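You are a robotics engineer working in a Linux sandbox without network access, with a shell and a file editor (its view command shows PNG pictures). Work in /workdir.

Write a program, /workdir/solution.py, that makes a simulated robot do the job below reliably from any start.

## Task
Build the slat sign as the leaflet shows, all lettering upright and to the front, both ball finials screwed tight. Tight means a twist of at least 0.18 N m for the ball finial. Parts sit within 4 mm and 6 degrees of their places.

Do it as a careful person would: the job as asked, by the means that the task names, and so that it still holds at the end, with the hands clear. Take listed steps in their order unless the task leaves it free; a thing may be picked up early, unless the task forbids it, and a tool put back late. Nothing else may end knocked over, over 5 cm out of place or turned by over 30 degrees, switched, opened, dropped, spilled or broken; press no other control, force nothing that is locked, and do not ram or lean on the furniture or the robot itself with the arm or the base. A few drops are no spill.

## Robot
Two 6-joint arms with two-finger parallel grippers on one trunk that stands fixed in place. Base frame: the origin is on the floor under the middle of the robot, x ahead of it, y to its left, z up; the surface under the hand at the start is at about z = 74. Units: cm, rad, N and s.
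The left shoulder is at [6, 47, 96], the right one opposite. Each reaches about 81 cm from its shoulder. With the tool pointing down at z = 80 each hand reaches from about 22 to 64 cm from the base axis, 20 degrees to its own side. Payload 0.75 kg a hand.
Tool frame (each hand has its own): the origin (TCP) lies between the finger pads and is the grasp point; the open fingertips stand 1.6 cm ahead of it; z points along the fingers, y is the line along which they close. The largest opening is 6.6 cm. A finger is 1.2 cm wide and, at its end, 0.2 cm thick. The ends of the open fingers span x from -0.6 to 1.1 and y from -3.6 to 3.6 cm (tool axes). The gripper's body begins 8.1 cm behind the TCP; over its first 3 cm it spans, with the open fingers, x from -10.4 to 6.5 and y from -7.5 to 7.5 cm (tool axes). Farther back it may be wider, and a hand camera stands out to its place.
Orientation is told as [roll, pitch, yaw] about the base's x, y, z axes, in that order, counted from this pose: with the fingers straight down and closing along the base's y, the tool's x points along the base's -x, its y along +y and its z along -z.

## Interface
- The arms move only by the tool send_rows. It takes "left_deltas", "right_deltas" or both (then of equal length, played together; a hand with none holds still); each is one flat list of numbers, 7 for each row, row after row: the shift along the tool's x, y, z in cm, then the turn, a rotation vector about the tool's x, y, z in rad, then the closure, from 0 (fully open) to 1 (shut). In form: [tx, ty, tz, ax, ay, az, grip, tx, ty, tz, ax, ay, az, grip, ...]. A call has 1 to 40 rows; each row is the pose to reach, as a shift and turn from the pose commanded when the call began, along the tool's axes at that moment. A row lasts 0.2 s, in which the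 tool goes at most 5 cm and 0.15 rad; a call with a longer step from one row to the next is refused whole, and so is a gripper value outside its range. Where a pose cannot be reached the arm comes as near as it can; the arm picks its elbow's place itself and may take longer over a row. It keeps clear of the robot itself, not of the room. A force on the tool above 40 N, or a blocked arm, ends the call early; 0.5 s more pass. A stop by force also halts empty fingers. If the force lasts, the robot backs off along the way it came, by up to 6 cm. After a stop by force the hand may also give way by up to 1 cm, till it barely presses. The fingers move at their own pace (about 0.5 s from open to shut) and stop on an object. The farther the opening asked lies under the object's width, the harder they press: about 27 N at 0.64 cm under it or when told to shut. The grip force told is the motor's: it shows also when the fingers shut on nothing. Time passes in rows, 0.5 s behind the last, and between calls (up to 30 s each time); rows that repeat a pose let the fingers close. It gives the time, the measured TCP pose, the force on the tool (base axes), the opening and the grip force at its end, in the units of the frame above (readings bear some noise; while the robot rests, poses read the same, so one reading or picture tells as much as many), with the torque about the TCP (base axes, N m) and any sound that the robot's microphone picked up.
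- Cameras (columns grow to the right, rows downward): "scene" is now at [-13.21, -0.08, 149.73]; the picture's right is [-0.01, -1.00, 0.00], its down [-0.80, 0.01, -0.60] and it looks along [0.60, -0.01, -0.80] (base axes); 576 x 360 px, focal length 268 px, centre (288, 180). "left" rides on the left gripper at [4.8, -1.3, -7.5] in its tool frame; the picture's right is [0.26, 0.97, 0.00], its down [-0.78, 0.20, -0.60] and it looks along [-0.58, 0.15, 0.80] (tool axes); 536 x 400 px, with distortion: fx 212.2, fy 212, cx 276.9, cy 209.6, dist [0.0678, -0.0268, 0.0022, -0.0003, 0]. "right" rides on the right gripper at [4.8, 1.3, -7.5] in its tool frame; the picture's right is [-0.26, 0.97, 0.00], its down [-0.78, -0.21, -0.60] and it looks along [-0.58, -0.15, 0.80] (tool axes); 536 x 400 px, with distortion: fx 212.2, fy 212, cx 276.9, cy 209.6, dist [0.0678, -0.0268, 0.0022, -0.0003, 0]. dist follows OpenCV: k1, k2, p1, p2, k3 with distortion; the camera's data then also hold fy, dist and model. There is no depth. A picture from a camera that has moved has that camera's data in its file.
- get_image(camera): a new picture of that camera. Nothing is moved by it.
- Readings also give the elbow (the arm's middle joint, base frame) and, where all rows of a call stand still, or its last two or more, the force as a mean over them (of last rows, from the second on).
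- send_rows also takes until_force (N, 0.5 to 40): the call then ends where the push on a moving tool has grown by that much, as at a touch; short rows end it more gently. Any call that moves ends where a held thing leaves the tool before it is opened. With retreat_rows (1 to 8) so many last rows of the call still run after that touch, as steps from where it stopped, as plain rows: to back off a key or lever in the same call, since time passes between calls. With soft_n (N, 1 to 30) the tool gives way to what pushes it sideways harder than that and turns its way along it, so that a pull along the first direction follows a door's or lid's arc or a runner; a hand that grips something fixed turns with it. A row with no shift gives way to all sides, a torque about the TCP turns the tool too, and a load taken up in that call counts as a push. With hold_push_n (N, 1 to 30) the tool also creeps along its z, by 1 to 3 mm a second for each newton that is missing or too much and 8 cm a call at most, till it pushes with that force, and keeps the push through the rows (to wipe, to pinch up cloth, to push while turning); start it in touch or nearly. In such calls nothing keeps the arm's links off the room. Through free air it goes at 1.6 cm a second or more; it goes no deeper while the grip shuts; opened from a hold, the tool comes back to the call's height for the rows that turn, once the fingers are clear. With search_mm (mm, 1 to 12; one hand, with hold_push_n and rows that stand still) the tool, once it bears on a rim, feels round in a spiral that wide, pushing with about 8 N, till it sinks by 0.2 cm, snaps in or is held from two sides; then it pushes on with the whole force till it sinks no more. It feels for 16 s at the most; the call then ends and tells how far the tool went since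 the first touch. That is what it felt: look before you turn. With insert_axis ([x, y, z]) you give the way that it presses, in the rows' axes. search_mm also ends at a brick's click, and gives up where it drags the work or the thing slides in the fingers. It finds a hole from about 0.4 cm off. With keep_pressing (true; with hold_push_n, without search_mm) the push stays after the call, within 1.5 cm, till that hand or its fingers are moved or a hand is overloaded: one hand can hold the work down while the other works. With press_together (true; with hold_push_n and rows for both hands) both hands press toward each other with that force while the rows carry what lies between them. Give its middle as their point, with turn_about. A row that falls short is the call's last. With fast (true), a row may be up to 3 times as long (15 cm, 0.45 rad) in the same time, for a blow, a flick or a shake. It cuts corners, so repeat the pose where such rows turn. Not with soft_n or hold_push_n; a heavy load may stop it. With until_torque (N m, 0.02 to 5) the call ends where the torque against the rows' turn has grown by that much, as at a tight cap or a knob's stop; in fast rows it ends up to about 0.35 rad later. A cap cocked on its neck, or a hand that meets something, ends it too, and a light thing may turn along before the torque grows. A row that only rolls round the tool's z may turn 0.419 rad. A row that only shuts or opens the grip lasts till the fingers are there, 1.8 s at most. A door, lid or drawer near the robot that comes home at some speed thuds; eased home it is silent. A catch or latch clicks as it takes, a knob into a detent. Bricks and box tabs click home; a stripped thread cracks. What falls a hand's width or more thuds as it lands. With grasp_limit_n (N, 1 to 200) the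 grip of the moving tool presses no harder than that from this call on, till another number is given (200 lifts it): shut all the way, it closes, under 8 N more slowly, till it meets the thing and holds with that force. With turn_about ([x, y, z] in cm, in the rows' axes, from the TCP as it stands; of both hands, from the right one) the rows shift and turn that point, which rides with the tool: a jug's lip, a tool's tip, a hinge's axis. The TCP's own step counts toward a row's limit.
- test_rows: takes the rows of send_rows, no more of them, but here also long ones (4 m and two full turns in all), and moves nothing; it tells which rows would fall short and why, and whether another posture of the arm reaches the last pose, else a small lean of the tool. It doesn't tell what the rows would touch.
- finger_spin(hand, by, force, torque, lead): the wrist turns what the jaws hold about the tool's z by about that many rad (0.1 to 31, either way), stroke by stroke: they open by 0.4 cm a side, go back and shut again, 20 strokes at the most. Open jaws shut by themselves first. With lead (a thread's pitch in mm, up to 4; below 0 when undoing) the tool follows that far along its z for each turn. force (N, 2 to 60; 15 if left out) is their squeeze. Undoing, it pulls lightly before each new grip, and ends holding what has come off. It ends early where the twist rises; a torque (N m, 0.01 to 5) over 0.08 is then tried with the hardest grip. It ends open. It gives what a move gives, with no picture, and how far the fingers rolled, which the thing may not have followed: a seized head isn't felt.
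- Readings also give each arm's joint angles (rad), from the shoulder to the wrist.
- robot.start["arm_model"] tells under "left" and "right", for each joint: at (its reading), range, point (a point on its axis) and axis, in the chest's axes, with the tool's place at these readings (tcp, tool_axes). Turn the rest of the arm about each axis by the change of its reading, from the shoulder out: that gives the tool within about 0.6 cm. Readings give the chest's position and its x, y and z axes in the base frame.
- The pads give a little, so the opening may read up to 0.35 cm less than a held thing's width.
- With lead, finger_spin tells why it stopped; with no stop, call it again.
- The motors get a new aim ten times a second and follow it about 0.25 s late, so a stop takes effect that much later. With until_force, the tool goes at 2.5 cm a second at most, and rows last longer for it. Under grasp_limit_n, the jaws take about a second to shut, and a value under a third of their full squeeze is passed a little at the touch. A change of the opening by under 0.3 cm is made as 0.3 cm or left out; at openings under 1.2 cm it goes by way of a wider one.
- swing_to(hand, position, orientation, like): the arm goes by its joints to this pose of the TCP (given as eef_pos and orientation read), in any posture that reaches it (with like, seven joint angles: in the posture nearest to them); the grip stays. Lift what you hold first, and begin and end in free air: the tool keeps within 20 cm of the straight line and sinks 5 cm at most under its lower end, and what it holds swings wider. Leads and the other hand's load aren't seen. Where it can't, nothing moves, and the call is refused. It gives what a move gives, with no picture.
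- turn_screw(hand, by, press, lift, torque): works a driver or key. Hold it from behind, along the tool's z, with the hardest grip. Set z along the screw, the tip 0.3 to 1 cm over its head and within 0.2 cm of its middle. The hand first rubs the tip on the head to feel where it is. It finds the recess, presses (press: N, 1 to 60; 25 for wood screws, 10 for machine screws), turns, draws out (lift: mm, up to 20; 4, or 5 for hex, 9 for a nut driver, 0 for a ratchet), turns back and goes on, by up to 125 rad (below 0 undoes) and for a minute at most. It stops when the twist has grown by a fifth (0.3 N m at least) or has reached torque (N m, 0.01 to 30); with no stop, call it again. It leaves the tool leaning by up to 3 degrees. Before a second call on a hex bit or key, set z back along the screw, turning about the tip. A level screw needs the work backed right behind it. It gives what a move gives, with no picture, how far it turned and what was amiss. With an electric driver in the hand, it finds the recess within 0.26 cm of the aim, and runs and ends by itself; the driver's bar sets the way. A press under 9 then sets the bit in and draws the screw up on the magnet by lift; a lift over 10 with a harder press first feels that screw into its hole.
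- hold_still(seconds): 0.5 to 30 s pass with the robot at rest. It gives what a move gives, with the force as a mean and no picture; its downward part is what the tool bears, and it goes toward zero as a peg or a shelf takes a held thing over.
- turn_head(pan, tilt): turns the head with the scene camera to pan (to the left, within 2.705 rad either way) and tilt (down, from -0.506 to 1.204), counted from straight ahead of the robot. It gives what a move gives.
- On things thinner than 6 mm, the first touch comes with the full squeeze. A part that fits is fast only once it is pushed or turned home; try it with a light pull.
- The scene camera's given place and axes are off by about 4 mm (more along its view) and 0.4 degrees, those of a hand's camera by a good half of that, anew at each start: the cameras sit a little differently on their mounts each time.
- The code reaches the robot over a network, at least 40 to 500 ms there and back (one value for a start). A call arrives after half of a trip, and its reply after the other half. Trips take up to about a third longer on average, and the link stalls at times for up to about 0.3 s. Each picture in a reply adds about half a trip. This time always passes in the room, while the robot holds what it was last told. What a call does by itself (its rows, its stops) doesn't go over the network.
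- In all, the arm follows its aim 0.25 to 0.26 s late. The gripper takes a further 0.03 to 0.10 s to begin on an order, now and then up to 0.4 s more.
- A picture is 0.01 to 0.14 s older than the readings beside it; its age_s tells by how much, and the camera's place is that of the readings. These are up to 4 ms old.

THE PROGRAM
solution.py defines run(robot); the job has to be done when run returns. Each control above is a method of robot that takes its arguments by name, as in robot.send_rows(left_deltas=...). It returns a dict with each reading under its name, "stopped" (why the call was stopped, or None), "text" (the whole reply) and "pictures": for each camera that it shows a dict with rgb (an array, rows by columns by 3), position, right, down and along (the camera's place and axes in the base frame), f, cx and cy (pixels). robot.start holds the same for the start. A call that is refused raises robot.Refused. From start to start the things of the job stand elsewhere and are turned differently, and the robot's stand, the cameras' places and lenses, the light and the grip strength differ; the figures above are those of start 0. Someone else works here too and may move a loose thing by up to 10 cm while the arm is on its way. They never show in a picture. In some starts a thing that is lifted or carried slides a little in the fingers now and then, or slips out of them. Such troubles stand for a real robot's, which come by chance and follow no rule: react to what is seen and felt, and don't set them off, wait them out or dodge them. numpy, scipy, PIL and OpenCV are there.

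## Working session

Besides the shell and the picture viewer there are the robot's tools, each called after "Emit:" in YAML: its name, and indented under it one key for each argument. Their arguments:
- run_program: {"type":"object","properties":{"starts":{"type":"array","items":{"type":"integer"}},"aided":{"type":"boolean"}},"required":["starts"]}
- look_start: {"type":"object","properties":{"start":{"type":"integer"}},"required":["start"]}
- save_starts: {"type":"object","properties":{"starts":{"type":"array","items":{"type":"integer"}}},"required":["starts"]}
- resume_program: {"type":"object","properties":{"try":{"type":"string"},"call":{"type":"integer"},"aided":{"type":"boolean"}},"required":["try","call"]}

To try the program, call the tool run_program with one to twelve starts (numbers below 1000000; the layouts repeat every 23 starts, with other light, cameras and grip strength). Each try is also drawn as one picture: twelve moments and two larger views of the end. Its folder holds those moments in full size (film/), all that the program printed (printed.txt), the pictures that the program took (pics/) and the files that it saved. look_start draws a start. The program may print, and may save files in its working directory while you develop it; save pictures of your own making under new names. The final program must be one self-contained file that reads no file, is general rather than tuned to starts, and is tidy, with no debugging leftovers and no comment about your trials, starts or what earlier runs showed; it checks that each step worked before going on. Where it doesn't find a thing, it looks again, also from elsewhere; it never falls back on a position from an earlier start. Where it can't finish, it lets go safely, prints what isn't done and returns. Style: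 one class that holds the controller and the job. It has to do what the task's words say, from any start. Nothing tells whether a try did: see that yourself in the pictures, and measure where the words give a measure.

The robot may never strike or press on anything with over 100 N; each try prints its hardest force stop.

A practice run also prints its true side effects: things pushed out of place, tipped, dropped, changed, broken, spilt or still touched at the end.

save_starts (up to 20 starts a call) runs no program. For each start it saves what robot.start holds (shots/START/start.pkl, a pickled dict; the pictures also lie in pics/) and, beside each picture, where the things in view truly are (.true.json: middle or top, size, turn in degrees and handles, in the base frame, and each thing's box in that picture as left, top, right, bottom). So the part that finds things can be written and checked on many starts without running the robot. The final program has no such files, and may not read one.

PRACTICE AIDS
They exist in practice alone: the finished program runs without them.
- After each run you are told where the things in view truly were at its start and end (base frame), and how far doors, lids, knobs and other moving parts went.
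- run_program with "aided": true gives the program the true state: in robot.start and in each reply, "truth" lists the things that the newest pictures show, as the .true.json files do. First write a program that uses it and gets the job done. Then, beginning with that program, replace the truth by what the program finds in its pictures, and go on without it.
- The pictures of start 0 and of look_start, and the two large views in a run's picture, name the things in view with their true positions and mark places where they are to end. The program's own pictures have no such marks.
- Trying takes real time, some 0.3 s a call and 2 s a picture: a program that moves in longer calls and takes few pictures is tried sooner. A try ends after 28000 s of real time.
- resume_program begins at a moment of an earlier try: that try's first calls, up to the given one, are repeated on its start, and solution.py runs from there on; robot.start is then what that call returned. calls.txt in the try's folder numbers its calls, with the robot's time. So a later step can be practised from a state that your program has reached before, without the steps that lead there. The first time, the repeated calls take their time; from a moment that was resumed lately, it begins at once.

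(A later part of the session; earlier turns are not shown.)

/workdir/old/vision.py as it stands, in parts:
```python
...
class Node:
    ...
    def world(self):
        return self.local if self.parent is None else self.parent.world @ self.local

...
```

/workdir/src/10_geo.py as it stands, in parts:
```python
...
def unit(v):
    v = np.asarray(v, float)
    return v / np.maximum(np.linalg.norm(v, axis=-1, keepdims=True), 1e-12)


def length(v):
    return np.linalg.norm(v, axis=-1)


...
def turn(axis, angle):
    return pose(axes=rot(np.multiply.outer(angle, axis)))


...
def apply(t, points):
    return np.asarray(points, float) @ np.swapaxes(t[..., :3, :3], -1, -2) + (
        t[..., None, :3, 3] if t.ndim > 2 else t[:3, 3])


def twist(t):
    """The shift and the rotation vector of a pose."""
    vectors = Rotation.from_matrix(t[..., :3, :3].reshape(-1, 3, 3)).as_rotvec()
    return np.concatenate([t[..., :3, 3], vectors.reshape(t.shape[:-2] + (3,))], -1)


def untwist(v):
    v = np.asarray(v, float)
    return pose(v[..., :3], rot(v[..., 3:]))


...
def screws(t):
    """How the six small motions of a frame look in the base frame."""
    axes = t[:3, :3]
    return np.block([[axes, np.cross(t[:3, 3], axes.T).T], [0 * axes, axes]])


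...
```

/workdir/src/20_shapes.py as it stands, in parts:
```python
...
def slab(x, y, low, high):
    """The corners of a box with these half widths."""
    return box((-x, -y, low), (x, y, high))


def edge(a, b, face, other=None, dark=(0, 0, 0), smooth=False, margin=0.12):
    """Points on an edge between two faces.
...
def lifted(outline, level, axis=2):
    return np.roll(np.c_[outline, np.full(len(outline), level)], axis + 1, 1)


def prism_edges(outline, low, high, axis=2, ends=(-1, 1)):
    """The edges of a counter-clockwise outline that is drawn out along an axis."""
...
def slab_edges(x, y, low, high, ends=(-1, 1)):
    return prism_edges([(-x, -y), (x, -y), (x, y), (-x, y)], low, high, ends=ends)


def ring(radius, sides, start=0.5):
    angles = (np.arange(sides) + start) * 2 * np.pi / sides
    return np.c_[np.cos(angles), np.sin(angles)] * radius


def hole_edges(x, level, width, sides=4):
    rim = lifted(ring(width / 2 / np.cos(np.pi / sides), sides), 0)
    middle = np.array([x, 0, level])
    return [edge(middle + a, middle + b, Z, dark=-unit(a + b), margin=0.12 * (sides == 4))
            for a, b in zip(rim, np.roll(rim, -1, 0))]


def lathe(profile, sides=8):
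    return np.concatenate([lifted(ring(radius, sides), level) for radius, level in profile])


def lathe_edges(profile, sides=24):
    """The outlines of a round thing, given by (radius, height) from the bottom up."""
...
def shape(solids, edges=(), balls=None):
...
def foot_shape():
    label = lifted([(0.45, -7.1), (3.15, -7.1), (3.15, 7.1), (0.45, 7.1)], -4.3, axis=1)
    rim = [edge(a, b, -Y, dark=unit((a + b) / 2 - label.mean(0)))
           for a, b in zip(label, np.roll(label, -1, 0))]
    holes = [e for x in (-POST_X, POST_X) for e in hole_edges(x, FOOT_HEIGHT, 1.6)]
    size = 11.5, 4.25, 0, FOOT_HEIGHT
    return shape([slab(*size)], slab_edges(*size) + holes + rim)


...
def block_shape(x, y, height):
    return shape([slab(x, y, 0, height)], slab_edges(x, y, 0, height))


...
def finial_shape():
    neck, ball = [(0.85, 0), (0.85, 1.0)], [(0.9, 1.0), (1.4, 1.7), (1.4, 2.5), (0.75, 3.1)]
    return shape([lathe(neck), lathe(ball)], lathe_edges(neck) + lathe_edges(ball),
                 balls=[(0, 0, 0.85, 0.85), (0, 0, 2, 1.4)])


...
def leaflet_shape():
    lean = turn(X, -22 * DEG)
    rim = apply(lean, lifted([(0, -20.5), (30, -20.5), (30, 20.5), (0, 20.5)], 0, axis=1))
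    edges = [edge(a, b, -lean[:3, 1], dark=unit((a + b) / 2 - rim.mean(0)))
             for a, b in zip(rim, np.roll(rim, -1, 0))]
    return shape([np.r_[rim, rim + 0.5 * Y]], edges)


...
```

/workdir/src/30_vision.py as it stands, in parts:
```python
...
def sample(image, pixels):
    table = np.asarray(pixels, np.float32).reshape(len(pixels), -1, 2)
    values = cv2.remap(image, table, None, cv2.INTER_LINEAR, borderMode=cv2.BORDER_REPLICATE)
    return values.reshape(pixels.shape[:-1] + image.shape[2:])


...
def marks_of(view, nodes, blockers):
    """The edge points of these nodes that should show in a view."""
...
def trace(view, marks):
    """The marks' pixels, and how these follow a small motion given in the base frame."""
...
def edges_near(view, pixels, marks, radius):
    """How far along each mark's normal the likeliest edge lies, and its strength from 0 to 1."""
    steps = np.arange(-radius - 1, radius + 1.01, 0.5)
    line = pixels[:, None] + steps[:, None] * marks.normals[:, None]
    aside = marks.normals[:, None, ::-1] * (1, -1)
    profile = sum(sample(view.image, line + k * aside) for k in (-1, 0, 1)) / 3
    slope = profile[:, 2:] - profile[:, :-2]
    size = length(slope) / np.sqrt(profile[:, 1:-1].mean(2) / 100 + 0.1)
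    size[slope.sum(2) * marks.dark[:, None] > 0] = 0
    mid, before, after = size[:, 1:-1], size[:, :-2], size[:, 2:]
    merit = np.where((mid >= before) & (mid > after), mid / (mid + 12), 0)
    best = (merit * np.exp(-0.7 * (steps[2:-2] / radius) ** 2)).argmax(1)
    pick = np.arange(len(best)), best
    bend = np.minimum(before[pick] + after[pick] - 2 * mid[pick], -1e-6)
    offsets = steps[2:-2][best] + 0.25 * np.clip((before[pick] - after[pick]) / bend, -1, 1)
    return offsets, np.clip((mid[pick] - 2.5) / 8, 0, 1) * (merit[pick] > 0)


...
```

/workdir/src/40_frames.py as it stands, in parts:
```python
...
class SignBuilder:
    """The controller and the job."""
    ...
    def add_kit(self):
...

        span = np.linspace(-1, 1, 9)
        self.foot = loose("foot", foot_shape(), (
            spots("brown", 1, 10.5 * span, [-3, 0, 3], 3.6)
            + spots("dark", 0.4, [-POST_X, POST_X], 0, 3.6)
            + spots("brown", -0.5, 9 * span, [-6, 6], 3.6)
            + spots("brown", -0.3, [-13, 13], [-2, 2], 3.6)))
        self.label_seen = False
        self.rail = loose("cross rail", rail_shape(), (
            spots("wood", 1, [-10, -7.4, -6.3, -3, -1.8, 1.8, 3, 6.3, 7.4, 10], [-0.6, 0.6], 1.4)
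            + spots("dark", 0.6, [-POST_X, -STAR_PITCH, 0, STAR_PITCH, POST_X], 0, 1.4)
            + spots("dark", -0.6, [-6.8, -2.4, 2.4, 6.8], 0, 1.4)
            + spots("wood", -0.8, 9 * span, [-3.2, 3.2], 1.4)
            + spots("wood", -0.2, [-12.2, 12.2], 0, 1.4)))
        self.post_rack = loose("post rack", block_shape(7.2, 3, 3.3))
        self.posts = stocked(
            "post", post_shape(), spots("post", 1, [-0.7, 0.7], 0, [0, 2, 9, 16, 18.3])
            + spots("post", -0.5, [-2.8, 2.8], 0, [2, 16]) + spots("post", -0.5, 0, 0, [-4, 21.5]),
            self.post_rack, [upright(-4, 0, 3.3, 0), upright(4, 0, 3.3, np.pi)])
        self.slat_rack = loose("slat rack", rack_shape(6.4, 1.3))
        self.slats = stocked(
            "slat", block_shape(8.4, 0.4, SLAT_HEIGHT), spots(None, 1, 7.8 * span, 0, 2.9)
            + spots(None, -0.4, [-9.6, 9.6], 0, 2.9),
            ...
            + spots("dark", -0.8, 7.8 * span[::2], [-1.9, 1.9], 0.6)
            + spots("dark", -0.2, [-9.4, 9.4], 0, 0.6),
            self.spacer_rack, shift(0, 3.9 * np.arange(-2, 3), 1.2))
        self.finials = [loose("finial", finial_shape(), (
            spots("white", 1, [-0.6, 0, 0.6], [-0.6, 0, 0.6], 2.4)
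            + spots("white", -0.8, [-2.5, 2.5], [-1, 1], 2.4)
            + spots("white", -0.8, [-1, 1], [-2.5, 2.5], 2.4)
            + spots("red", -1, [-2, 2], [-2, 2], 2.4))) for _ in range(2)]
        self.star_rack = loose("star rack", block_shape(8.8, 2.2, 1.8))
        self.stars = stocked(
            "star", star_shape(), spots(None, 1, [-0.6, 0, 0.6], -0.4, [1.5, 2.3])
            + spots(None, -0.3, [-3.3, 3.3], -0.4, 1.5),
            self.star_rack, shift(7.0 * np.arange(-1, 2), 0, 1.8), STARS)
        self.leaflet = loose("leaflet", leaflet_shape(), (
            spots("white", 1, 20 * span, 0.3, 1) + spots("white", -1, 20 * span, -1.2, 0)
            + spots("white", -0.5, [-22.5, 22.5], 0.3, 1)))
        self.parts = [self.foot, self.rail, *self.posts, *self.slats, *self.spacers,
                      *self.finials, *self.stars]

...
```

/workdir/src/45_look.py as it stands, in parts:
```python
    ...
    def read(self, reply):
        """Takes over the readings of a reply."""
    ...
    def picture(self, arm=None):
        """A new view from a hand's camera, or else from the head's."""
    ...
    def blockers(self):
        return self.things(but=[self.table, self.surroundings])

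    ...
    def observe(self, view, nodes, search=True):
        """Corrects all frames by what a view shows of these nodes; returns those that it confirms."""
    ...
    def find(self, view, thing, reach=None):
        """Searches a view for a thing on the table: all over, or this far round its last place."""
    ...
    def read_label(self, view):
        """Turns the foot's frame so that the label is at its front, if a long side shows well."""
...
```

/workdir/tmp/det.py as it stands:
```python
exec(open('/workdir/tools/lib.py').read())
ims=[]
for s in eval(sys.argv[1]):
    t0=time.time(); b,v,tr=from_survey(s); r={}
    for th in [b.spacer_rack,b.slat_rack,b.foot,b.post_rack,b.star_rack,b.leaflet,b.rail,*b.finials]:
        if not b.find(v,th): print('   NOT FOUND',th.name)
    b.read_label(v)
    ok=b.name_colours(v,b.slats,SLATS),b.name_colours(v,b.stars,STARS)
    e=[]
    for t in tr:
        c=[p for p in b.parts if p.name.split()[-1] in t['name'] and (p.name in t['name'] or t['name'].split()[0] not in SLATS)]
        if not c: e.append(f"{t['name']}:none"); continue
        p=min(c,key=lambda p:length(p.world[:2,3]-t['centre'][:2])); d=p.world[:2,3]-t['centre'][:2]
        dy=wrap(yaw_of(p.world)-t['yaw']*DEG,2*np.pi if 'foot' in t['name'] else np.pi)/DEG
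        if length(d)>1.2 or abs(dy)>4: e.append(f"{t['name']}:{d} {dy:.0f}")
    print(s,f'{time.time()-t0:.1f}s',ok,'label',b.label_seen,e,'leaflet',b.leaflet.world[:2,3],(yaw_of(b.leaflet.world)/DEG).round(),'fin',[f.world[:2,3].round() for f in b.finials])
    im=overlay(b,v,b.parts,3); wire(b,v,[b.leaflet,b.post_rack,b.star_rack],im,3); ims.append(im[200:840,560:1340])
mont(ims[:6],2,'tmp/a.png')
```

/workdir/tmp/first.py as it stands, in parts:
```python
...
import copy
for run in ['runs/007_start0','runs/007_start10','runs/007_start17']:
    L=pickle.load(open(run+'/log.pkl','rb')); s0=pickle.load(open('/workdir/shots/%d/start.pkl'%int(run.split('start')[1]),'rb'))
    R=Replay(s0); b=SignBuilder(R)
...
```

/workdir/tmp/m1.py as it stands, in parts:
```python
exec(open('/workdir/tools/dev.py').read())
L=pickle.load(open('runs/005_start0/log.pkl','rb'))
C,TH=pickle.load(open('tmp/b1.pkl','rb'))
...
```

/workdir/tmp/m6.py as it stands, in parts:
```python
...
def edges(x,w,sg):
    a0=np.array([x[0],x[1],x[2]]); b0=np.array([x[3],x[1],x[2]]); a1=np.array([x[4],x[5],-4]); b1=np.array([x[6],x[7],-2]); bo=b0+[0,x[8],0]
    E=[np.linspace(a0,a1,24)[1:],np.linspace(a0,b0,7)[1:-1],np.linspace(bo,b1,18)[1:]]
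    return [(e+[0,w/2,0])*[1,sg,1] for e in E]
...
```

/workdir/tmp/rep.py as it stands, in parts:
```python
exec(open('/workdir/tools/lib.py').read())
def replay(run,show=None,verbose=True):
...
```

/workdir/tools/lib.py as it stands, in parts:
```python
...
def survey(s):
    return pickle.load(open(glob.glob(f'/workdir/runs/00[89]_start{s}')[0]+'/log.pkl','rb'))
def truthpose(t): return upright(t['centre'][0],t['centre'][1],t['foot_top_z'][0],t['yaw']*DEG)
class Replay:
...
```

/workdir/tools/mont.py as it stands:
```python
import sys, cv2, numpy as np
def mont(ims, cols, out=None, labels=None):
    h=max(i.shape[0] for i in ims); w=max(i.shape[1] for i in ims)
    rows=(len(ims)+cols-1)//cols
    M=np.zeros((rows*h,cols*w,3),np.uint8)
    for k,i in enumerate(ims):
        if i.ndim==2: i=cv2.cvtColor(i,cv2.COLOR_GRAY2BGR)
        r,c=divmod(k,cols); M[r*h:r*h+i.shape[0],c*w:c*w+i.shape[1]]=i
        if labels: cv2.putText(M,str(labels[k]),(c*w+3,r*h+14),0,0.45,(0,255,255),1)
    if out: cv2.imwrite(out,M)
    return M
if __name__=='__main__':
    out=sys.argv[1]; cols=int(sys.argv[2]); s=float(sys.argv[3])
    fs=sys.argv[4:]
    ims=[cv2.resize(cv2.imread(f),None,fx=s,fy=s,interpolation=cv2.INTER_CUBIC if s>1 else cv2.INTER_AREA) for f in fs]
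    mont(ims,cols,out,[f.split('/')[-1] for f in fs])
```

View /workdir/tmp/a.png

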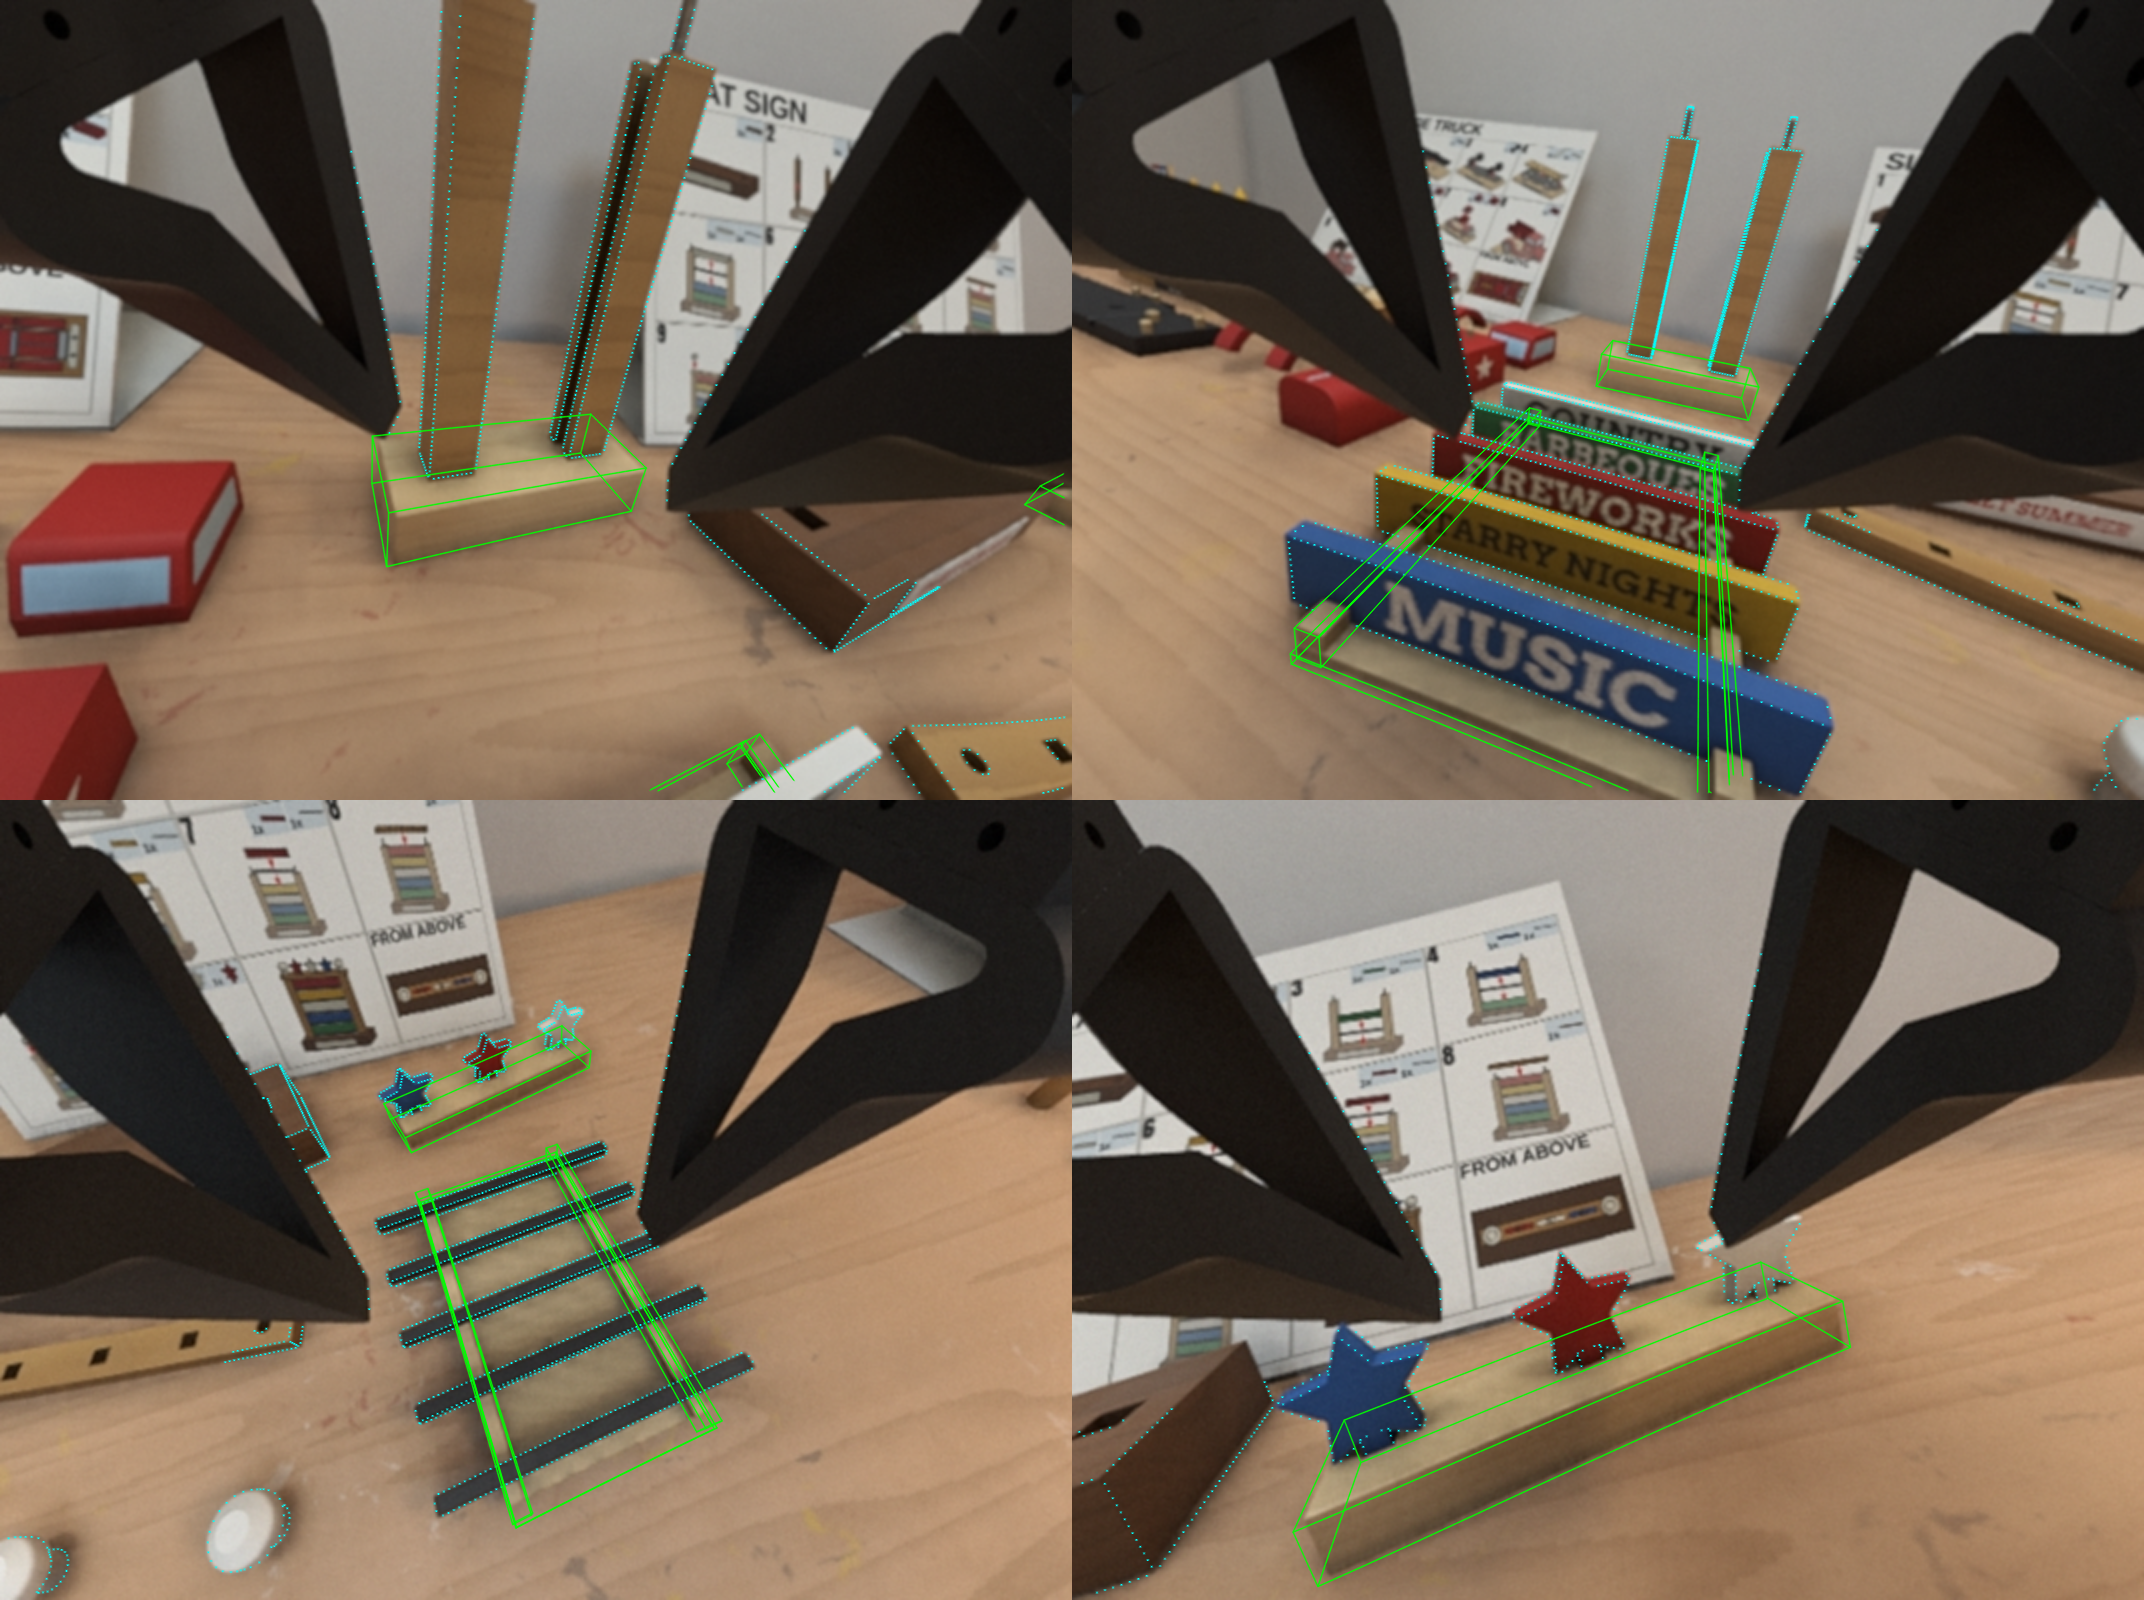

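```bash
cd /workdir && cat > tools/dims.py <<'E'
def refine(name,make,p0,shots,free=(.1,.1,.1,.005,.005,.005),rounds=(4,3,2,1.5,1.5),bias=False):
    """shots: (view with fixed camera, node world, blockers)"""
    p=np.array(p0,float); n=len(p); Ts=[T.copy() for _,T,_ in shots]
    for rad in rounds:
        H=np.eye(n+1)*1/.3**2; g=np.zeros(n+1); sh=make(*p); H[n,n]=1 if bias else 1e9; tot=0; parts=[]
        shs=[make(*(p+1e-4*e)) for e in np.eye(n)]
        for k,(v,T0,bl) in enumerate(shots):
            node=SimpleNamespace(world=Ts[k],shape=sh); m=marks_of(v,[node],bl+[node])
            if m.weights.sum()<10: continue
            idx=[np.flatnonzero((sh.edges[:,0]==l).all(1))[0] for l in m.local]
            px,rows=trace(v,m); rows=np.einsum('nk,nka->na',m.normals,rows); miss,st=edges_near(v,px,m,rad)
            D=np.array([((s2.edges[idx,0]-m.local)/1e-4@Ts[k][:3,:3].T*rows[:,:3]).sum(1) for s2 in shs]).T
            l=sample(v.image,px+2*m.normals).sum(1)-sample(v.image,px-2*m.normals).sum(1)
            J=np.c_[D,np.tanh(l/100),rows@screws(Ts[k])]; w=m.weights*st/(1+(miss/(.45*rad))**2)**2/.25; w/=1+m.weights.sum()/100
            A=J.T@(J*w[:,None]); b=J.T@(w*miss); P=np.diag(1/np.square(free)); A[n+1:,n+1:]+=P; b[n+1:]-=P@twist(inv(T0)@Ts[k])
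            K=np.linalg.inv(A[n+1:,n+1:]); H+=A[:n+1,:n+1]-A[:n+1,n+1:]@K@A[n+1:,:n+1]; g+=b[:n+1]-A[:n+1,n+1:]@K@b[n+1:]; parts.append((k,K,A,b)); tot+=1
        d=np.linalg.solve(H,g); p+=d[:n]
        for k,K,A,b in parts: Ts[k]=Ts[k]@untwist(K@(b[n+1:]-A[n+1:,:n+1]@d))
    with np.printoptions(precision=3): print(name,tot,'views',p,'sd',np.sqrt(np.diag(np.linalg.inv(H)))[:n],'bias toward bright %.2f px'%d[n])
    return p
def foot_p(a,b,h,hx,hw,lx,l0,l1,ly):
    label = lifted([(l0, -lx), (l1, -lx), (l1, lx), (l0, lx)], -ly, axis=1)
    rim = [edge(a_, b_, -Y, dark=unit((a_ + b_) / 2 - label.mean(0))) for a_, b_ in zip(label, np.roll(label, -1, 0))]
    return shape([slab(a,b,0,h)], slab_edges(a,b,0,h) + [e for x in (-hx,hx) for e in hole_edges(x, h, hw)] + rim)
def rail_p(a,b,h,sw,rw):
    holes = [e for x in (-4.8, 0, 4.8) for e in hole_edges(x, h, sw)]+[e for x in (-8.9,8.9) for e in hole_edges(x, h, rw, 10)]
    return shape([slab(a,b,0,h)], slab_edges(a,b,0,h) + holes)
def finial_p(r0,h0,r1,r2,h2,h3,r4,h4):
    neck, ball = [(r0, 0), (r0, h0)], [(r1, h0), (r2, h2), (r2, h3), (r4, h4)]
    return shape([lathe(neck), lathe(ball)], lathe_edges(neck) + lathe_edges(ball))
def post_p(a,g,h,t,tl,sr,sl):
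    outline = [(-a, -a), (a, -a), (a, -g), (0.4, -g), (0.4, g), (a, g), (a, a), (-a, a)]
    tenon, stud = (t, t, -tl, 0), [(sr, h), (sr, h+sl)]
    return shape([slab(a,a, 0, h), slab(*tenon), lathe(stud, 4)], prism_edges(outline, 0, h) + slab_edges(*tenon, ends=(-1,)) + lathe_edges(stud, 12))
def star_p(R,r,c,t,pw,pl):
    outline = ring(np.tile([[R], [r]], (5, 1)), 10, start=0) + (c, 0)
    rays = [outline[[i - 1, i, i + 1, (i + 5) % 10]] for i in range(0, 10, 2)]; peg = pw, pw, -pl, 0.9
    return shape([np.r_[lifted(ray, -t, 1), lifted(ray, t, 1)] for ray in rays] + [slab(*peg)], prism_edges(outline, -t,t, axis=1) + slab_edges(*peg, ends=(-1,)))
def leaf_p(w,h,a):
    lean = turn(X, -a/10); rim = apply(lean, lifted([(0, -w), (h, -w), (h, w), (0, w)], 0, axis=1))
    return shape([np.r_[rim, rim + 0.5 * Y]], [edge(a, b, -lean[:3, 1], dark=unit((a + b) / 2 - rim.mean(0))) for a, b in zip(rim, np.roll(rim, -1, 0))])
def frozen(b,v,node):
    v2=SimpleNamespace(**vars(v)); v2.camera=SimpleNamespace(world=v.camera.world)
    return v2,node.world,[SimpleNamespace(world=n.world,shape=n.shape) for n in b.blockers() if n is not node]
E
cat > tmp/dm.py <<'E'
exec(open('/workdir/tools/lib.py').read()); exec(open('/workdir/tools/dims.py').read())
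import collections; S=collections.defaultdict(list)
for run in ['runs/005_start0','runs/007_start10','runs/007_start17']:
    L=pickle.load(open(run+'/log.pkl','rb')); s0=pickle.load(open('/workdir/shots/%d/start.pkl'%int(run.split('start')[1]),'rb'))
    R=Replay(s0); b=SignBuilder(R)
    for a in b.arms: b.observe(a.view,a.fingers)
    b.read(L[0]['last']); R.pic=L[0]['pic']; v=b.picture()
    for th in [b.spacer_rack,b.slat_rack,b.foot,b.post_rack,b.star_rack,b.leaflet,b.rail,*b.finials]: b.find(v,th)
    b.read_label(v)
    for i,l in enumerate(L[1:],1):
        if '007' in run and i%2: continue
        b.read(l['last']); R.pic=l['pic']; arm=b.left if l['cam']=='left' else b.right; v=b.picture(arm)
        b.observe(v,[p for p in b.parts if p.known])
        for n in b.parts+[b.post_rack,b.star_rack,b.leaflet]:
            if n.known: S[n.name].append(frozen(b,v,n))
refine('foot',foot_p,[11.5,4.25,3.6,8.9,1.6,7.1,.45,3.15,4.3],S['foot'],bias=True)
refine('rail',rail_p,[10.6,1.2,1.4,.88,.8],S['cross rail'],bias=True)
refine('slat',block_shape,[8.4,.4,2.9],S['slat'][::2],bias=True)
refine('spacer',block_shape,[8.4,.4,.8],S['spacer'][::2])
refine('post',post_p,[1.2,.45,18.6,.77,2.6,.25,2.4],S['post'],bias=True)
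refine('star',star_p,[2.2,1.1,1.9,.4,.4,1.1],S['star'])
refine('finial',finial_p,[.85,1,.9,1.4,1.7,2.5,.75,3.1],S['finial'],free=(.1,.1,.05,.002,.002,.002))
refine('postrack',block_shape,[7.2,3,3.3],S['post rack'])
refine('starrack',block_shape,[8.6,2,1.8],S['star rack'])
refine('leaflet',leaf_p,[20.5,30,3.84],S['leaflet'],free=(1,1,.05,.002,.002,.02),rounds=(10,8,6,4,3,2))
E
python tmp/dm.py
```

```text
foot 50 views [11.527  4.269  3.505  8.938  1.652  7.029  0.721  3.012  4.352] sd [0.013 0.007 0.01  0.016 0.019 0.017 0.018 0.015 0.012] bias toward bright -0.31 px
rail 34 views [10.612  1.186  1.357  0.871  0.745] sd [0.01  0.004 0.012 0.017 0.015] bias toward bright -0.17 px
slat 89 views [8.406 0.391 2.915] sd [0.007 0.001 0.007] bias toward bright -0.19 px
spacer 87 views [8.421 0.389 0.632] sd [0.011 0.001 0.005] bias toward bright -0.00 px
post 64 views [ 1.193  0.432 18.676  0.77   2.6    0.271  2.253] sd [0.002 0.006 0.02  0.3   0.3   0.004 0.017] bias toward bright -0.07 px
star 89 views [2.162 1.037 1.912 0.39  0.395 1.1  ] sd [0.006 0.005 0.014 0.002 0.005 0.3  ] bias toward bright -0.00 px
finial 58 views [0.893 1.667 1.402 1.376 1.648 2.628 0.767 3.222] sd [0.006 0.015 0.006 0.005 0.012 0.015 0.041 0.031] bias toward bright -0.00 px
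postrack 37 views [7.025 2.978 3.152] sd [0.012 0.01  0.008] bias toward bright -0.00 px
starrack 38 views [8.554 2.037 1.834] sd [0.014 0.004 0.007] bias toward bright -0.00 px
leaflet 56 views [21.491 30.705  5.21 ] sd [0.028 0.03  0.013] bias toward bright 0.00 px
```

```bash
cd /workdir && python - <<'E'
s=open('src/30_vision.py').read()
s=s.replace('''    size = length(slope) / np.sqrt(profile[:, 1:-1].mean(2) / 100 + 0.1)
    size[slope.sum(2) * marks.dark[:, None] > 0] = 0
    mid, before, after = size[:, 1:-1], size[:, :-2], size[:, 2:]
    merit = np.where((mid >= before) & (mid > after), mid / (mid + 12), 0)
''','''    size = length(slope) * (slope.sum(2) * marks.dark[:, None] <= 0)
    mid, before, after = size[:, 1:-1], size[:, :-2], size[:, 2:]
    contrast = mid / np.sqrt(profile[:, 2:-2].mean(2) / 100 + 0.1)
    merit = np.where((mid >= before) & (mid > after), contrast / (contrast + 12), 0)
''').replace("np.clip((mid[pick] - 2.5) / 8, 0, 1)","np.clip((contrast[pick] - 2.5) / 7, 0, 1)")
open('src/30_vision.py','w').write(s)
s=open('src/20_shapes.py').read()
s=s.replace("[(0.45, -7.1), (3.15, -7.1), (3.15, 7.1), (0.45, 7.1)], -4.3","[(0.65, -7), (3, -7), (3, 7), (0.65, 7)], -4.33")
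s=s.replace("[(0.85, 0), (0.85, 1.0)], [(0.9, 1.0), (1.4, 1.7), (1.4, 2.5), (0.75, 3.1)]","[(0.87, 0), (0.87, 1.0)], [(0.9, 1.0), (1.39, 1.65), (1.39, 2.55), (0.77, 3.2)]")
s=s.replace("-22 * DEG","-30 * DEG").replace("[(0, -20.5), (30, -20.5), (30, 20.5), (0, 20.5)]","[(0, -21.5), (30.7, -21.5), (30.7, 21.5), (0, 21.5)]")
open('src/20_shapes.py','w').write(s)
s=open('src/40_frames.py').read()
s=s.replace("block_shape(7.2, 3, 3.3)","block_shape(7, 3, 3.3)").replace("block_shape(8.8, 2.2, 1.8)","block_shape(8.5, 2, 1.8)").replace("[-22.5, 22.5], 0.3, 1)","[-23, 23], 0.6, 1)").replace("20 * span, 0.3, 1)","21 * span, 0.6, 1)")
open('src/40_frames.py','w').write(s)
s=open('tmp/dm.py').read()
s=s.replace("7.1,.45,3.15,4.3]","7,.65,3,4.33]").replace("[20.5,30,3.84]","[21.5,30.7,5.24]").replace("(10,8,6,4,3,2)","(4,3,2)")
open('tmp/dm.py','w').write(s)
s=open('tmp/det.py').read()
s=s.replace("    e=[]\n","    e=[]; off=np.median([min((p.world[:2,3]-t['centre'][:2] for p in b.parts),key=length) for t in tr],0)\n").replace("d=p.world[:2,3]-t['centre'][:2]","d=p.world[:2,3]-t['centre'][:2]-off").replace("ok,'label'","off,ok,'label'")
open('tmp/det.py','w').write(s)
E
python tmp/dm.py & python tmp/det.py "range(24,47)"; wait
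```

```text
24 3.6s [0.51 0.15] (True, True) label True [] leaflet [ 72.85 -17.  ] -90.0 fin [array([ 46., -20.]), array([ 46., -20.])]
25 5.5s [-0.16  0.3 ] (True, True) label False [] leaflet [ 72.24 -16.82] -89.0 fin [array([ 42., -14.]), array([39., -1.])]
26 4.8s [-0.02 -0.54] (True, True) label True [] leaflet [ 71.84 -12.03] -89.0 fin [array([41.,  4.]), array([41.,  4.])]
27 6.1s [0.15 0.05] (True, True) label False ['sign foot:[0.11 0.12] -180'] leaflet [ 72.61 -16.9 ] -89.0 fin [array([42., -1.]), array([ 41., -12.])]
28 4.2s [ 0.95 -0.25] (True, True) label True [] leaflet [70.91 -7.87] -91.0 fin [array([39.,  6.]), array([45.,  6.])]
29 4.9s [-0.28 -0.64] (True, True) label True [] leaflet [ 71.42 -24.26] -88.0 fin [array([39., -5.]), array([51., -0.])]
30 6.0s [ 0.49 -0.84] (True, True) label True [] leaflet [ 72.73 -21.31] -90.0 fin [array([ 41., -10.]), array([ 39., -19.])]
   NOT FOUND cross rail
31 5.6s [ 0.09 -0.05] (True, True) label True ['cross rail:[-23.49  -9.65] 89'] leaflet [ 70.29 -20.8 ] -86.0 fin [array([ 39., -22.]), array([ 46., -13.])]
32 5.3s [0.32 0.46] (True, True) label True [] leaflet [ 70.34 -24.78] -89.0 fin [array([40., -5.]), array([ 38., -14.])]
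33 5.9s [ 0.71 -0.6 ] (True, True) label True [] leaflet [ 70.65 -17.62] -88.0 fin [array([46.,  1.]), array([ 40., -12.])]
34 5.0s [-0.26 -0.41] (True, True) label True [] leaflet [ 70.18 -16.41] -91.0 fin [array([43., -9.]), array([49., -6.])]
35 5.0s [0.46 0.34] (True, True) label True [] leaflet [ 71.95 -11.91] -86.0 fin [array([39., -7.]), array([56., -2.])]
36 4.6s [1.05 0.26] (True, True) label True [] leaflet [ 70.73 -18.44] -92.0 fin [array([48., -8.]), array([41., -1.])]
37 4.8s [-0.13  0.08] (True, True) label True [] leaflet [ 71.61 -10.92] -91.0 fin [array([36.,  2.]), array([43.,  6.])]
38 5.8s [0.69 0.06] (True, True) label True [] leaflet [ 71.5  -16.99] -89.0 fin [array([ 43., -15.]), array([45., -9.])]
39 5.0s [ 0.52 -0.54] (True, True) label True [] leaflet [ 71.03 -17.9 ] -93.0 fin [array([39., -8.]), array([ 46., -13.])]
40 5.0s [-0.11 -0.37] (True, True) label True [] leaflet [ 72.23 -17.53] -89.0 fin [array([ 41., -17.]), array([42., -6.])]
41 3.4s [-0.14  0.17] (True, True) label True [] leaflet [ 70.66 -13.67] -92.0 fin [array([55.,  1.]), array([55.,  1.])]
42 3.2s [-0.31 -0.41] (True, True) label True [] leaflet [ 72.48 -18.53] -89.0 fin [array([55., 10.]), array([54., 10.])]
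43 3.5s [0.39 0.14] (True, True) label True [] leaflet [ 70.2  -11.93] -88.0 fin [array([43., -1.]), array([ 41., -10.])]
44 3.3s [ 0.4 -0.1] (True, True) label True [] leaflet [70.11 -4.24] -88.0 fin [array([41.,  8.]), array([38.,  3.])]
45 3.2s [ 0.95 -0.79] (True, True) label True [] leaflet [73.21 -8.72] -90.0 fin [array([47.,  5.]), array([47., -5.])]
46 3.1s [0.82 0.01] (True, True) label True [] leaflet [ 73.27 -17.14] -89.0 fin [array([ 41., -15.]), array([ 41., -15.])]
foot 50 views [11.543  4.28   3.498  8.948  1.682  7.021  0.716  2.989  4.359] sd [0.013 0.006 0.009 0.015 0.017 0.016 0.016 0.013 0.011] bias toward bright -0.22 px
rail 34 views [10.617  1.187  1.366  0.884  0.769] sd [0.01  0.004 0.011 0.016 0.014] bias toward bright -0.08 px
slat 89 views [8.412 0.39  2.908] sd [0.007 0.001 0.007] bias toward bright -0.11 px
spacer 87 views [8.432 0.392 0.69 ] sd [0.01  0.001 0.005] bias toward bright -0.00 px
post 64 views [ 1.194  0.447 18.701  0.77   2.6    0.274  2.25 ] sd [0.002 0.006 0.02  0.3   0.3   0.004 0.016] bias toward bright -0.03 px
star 89 views [2.17  1.042 1.909 0.392 0.398 1.1  ] sd [0.005 0.005 0.014 0.002 0.005 0.3  ] bias toward bright -0.00 px
finial 45 views [0.912 1.738 1.42  1.367 1.647 2.647 0.781 3.206] sd [0.007 0.035 0.01  0.008 0.014 0.019 0.05  0.037] bias toward bright 0.00 px
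postrack 37 views [7.03  2.984 3.169] sd [0.012 0.009 0.008] bias toward bright -0.00 px
starrack 38 views [8.555 2.022 1.853] sd [0.014 0.004 0.007] bias toward bright -0.00 px
leaflet 55 views [21.598 30.727  5.209] sd [0.028 0.029 0.013] bias toward bright 0.00 px
```

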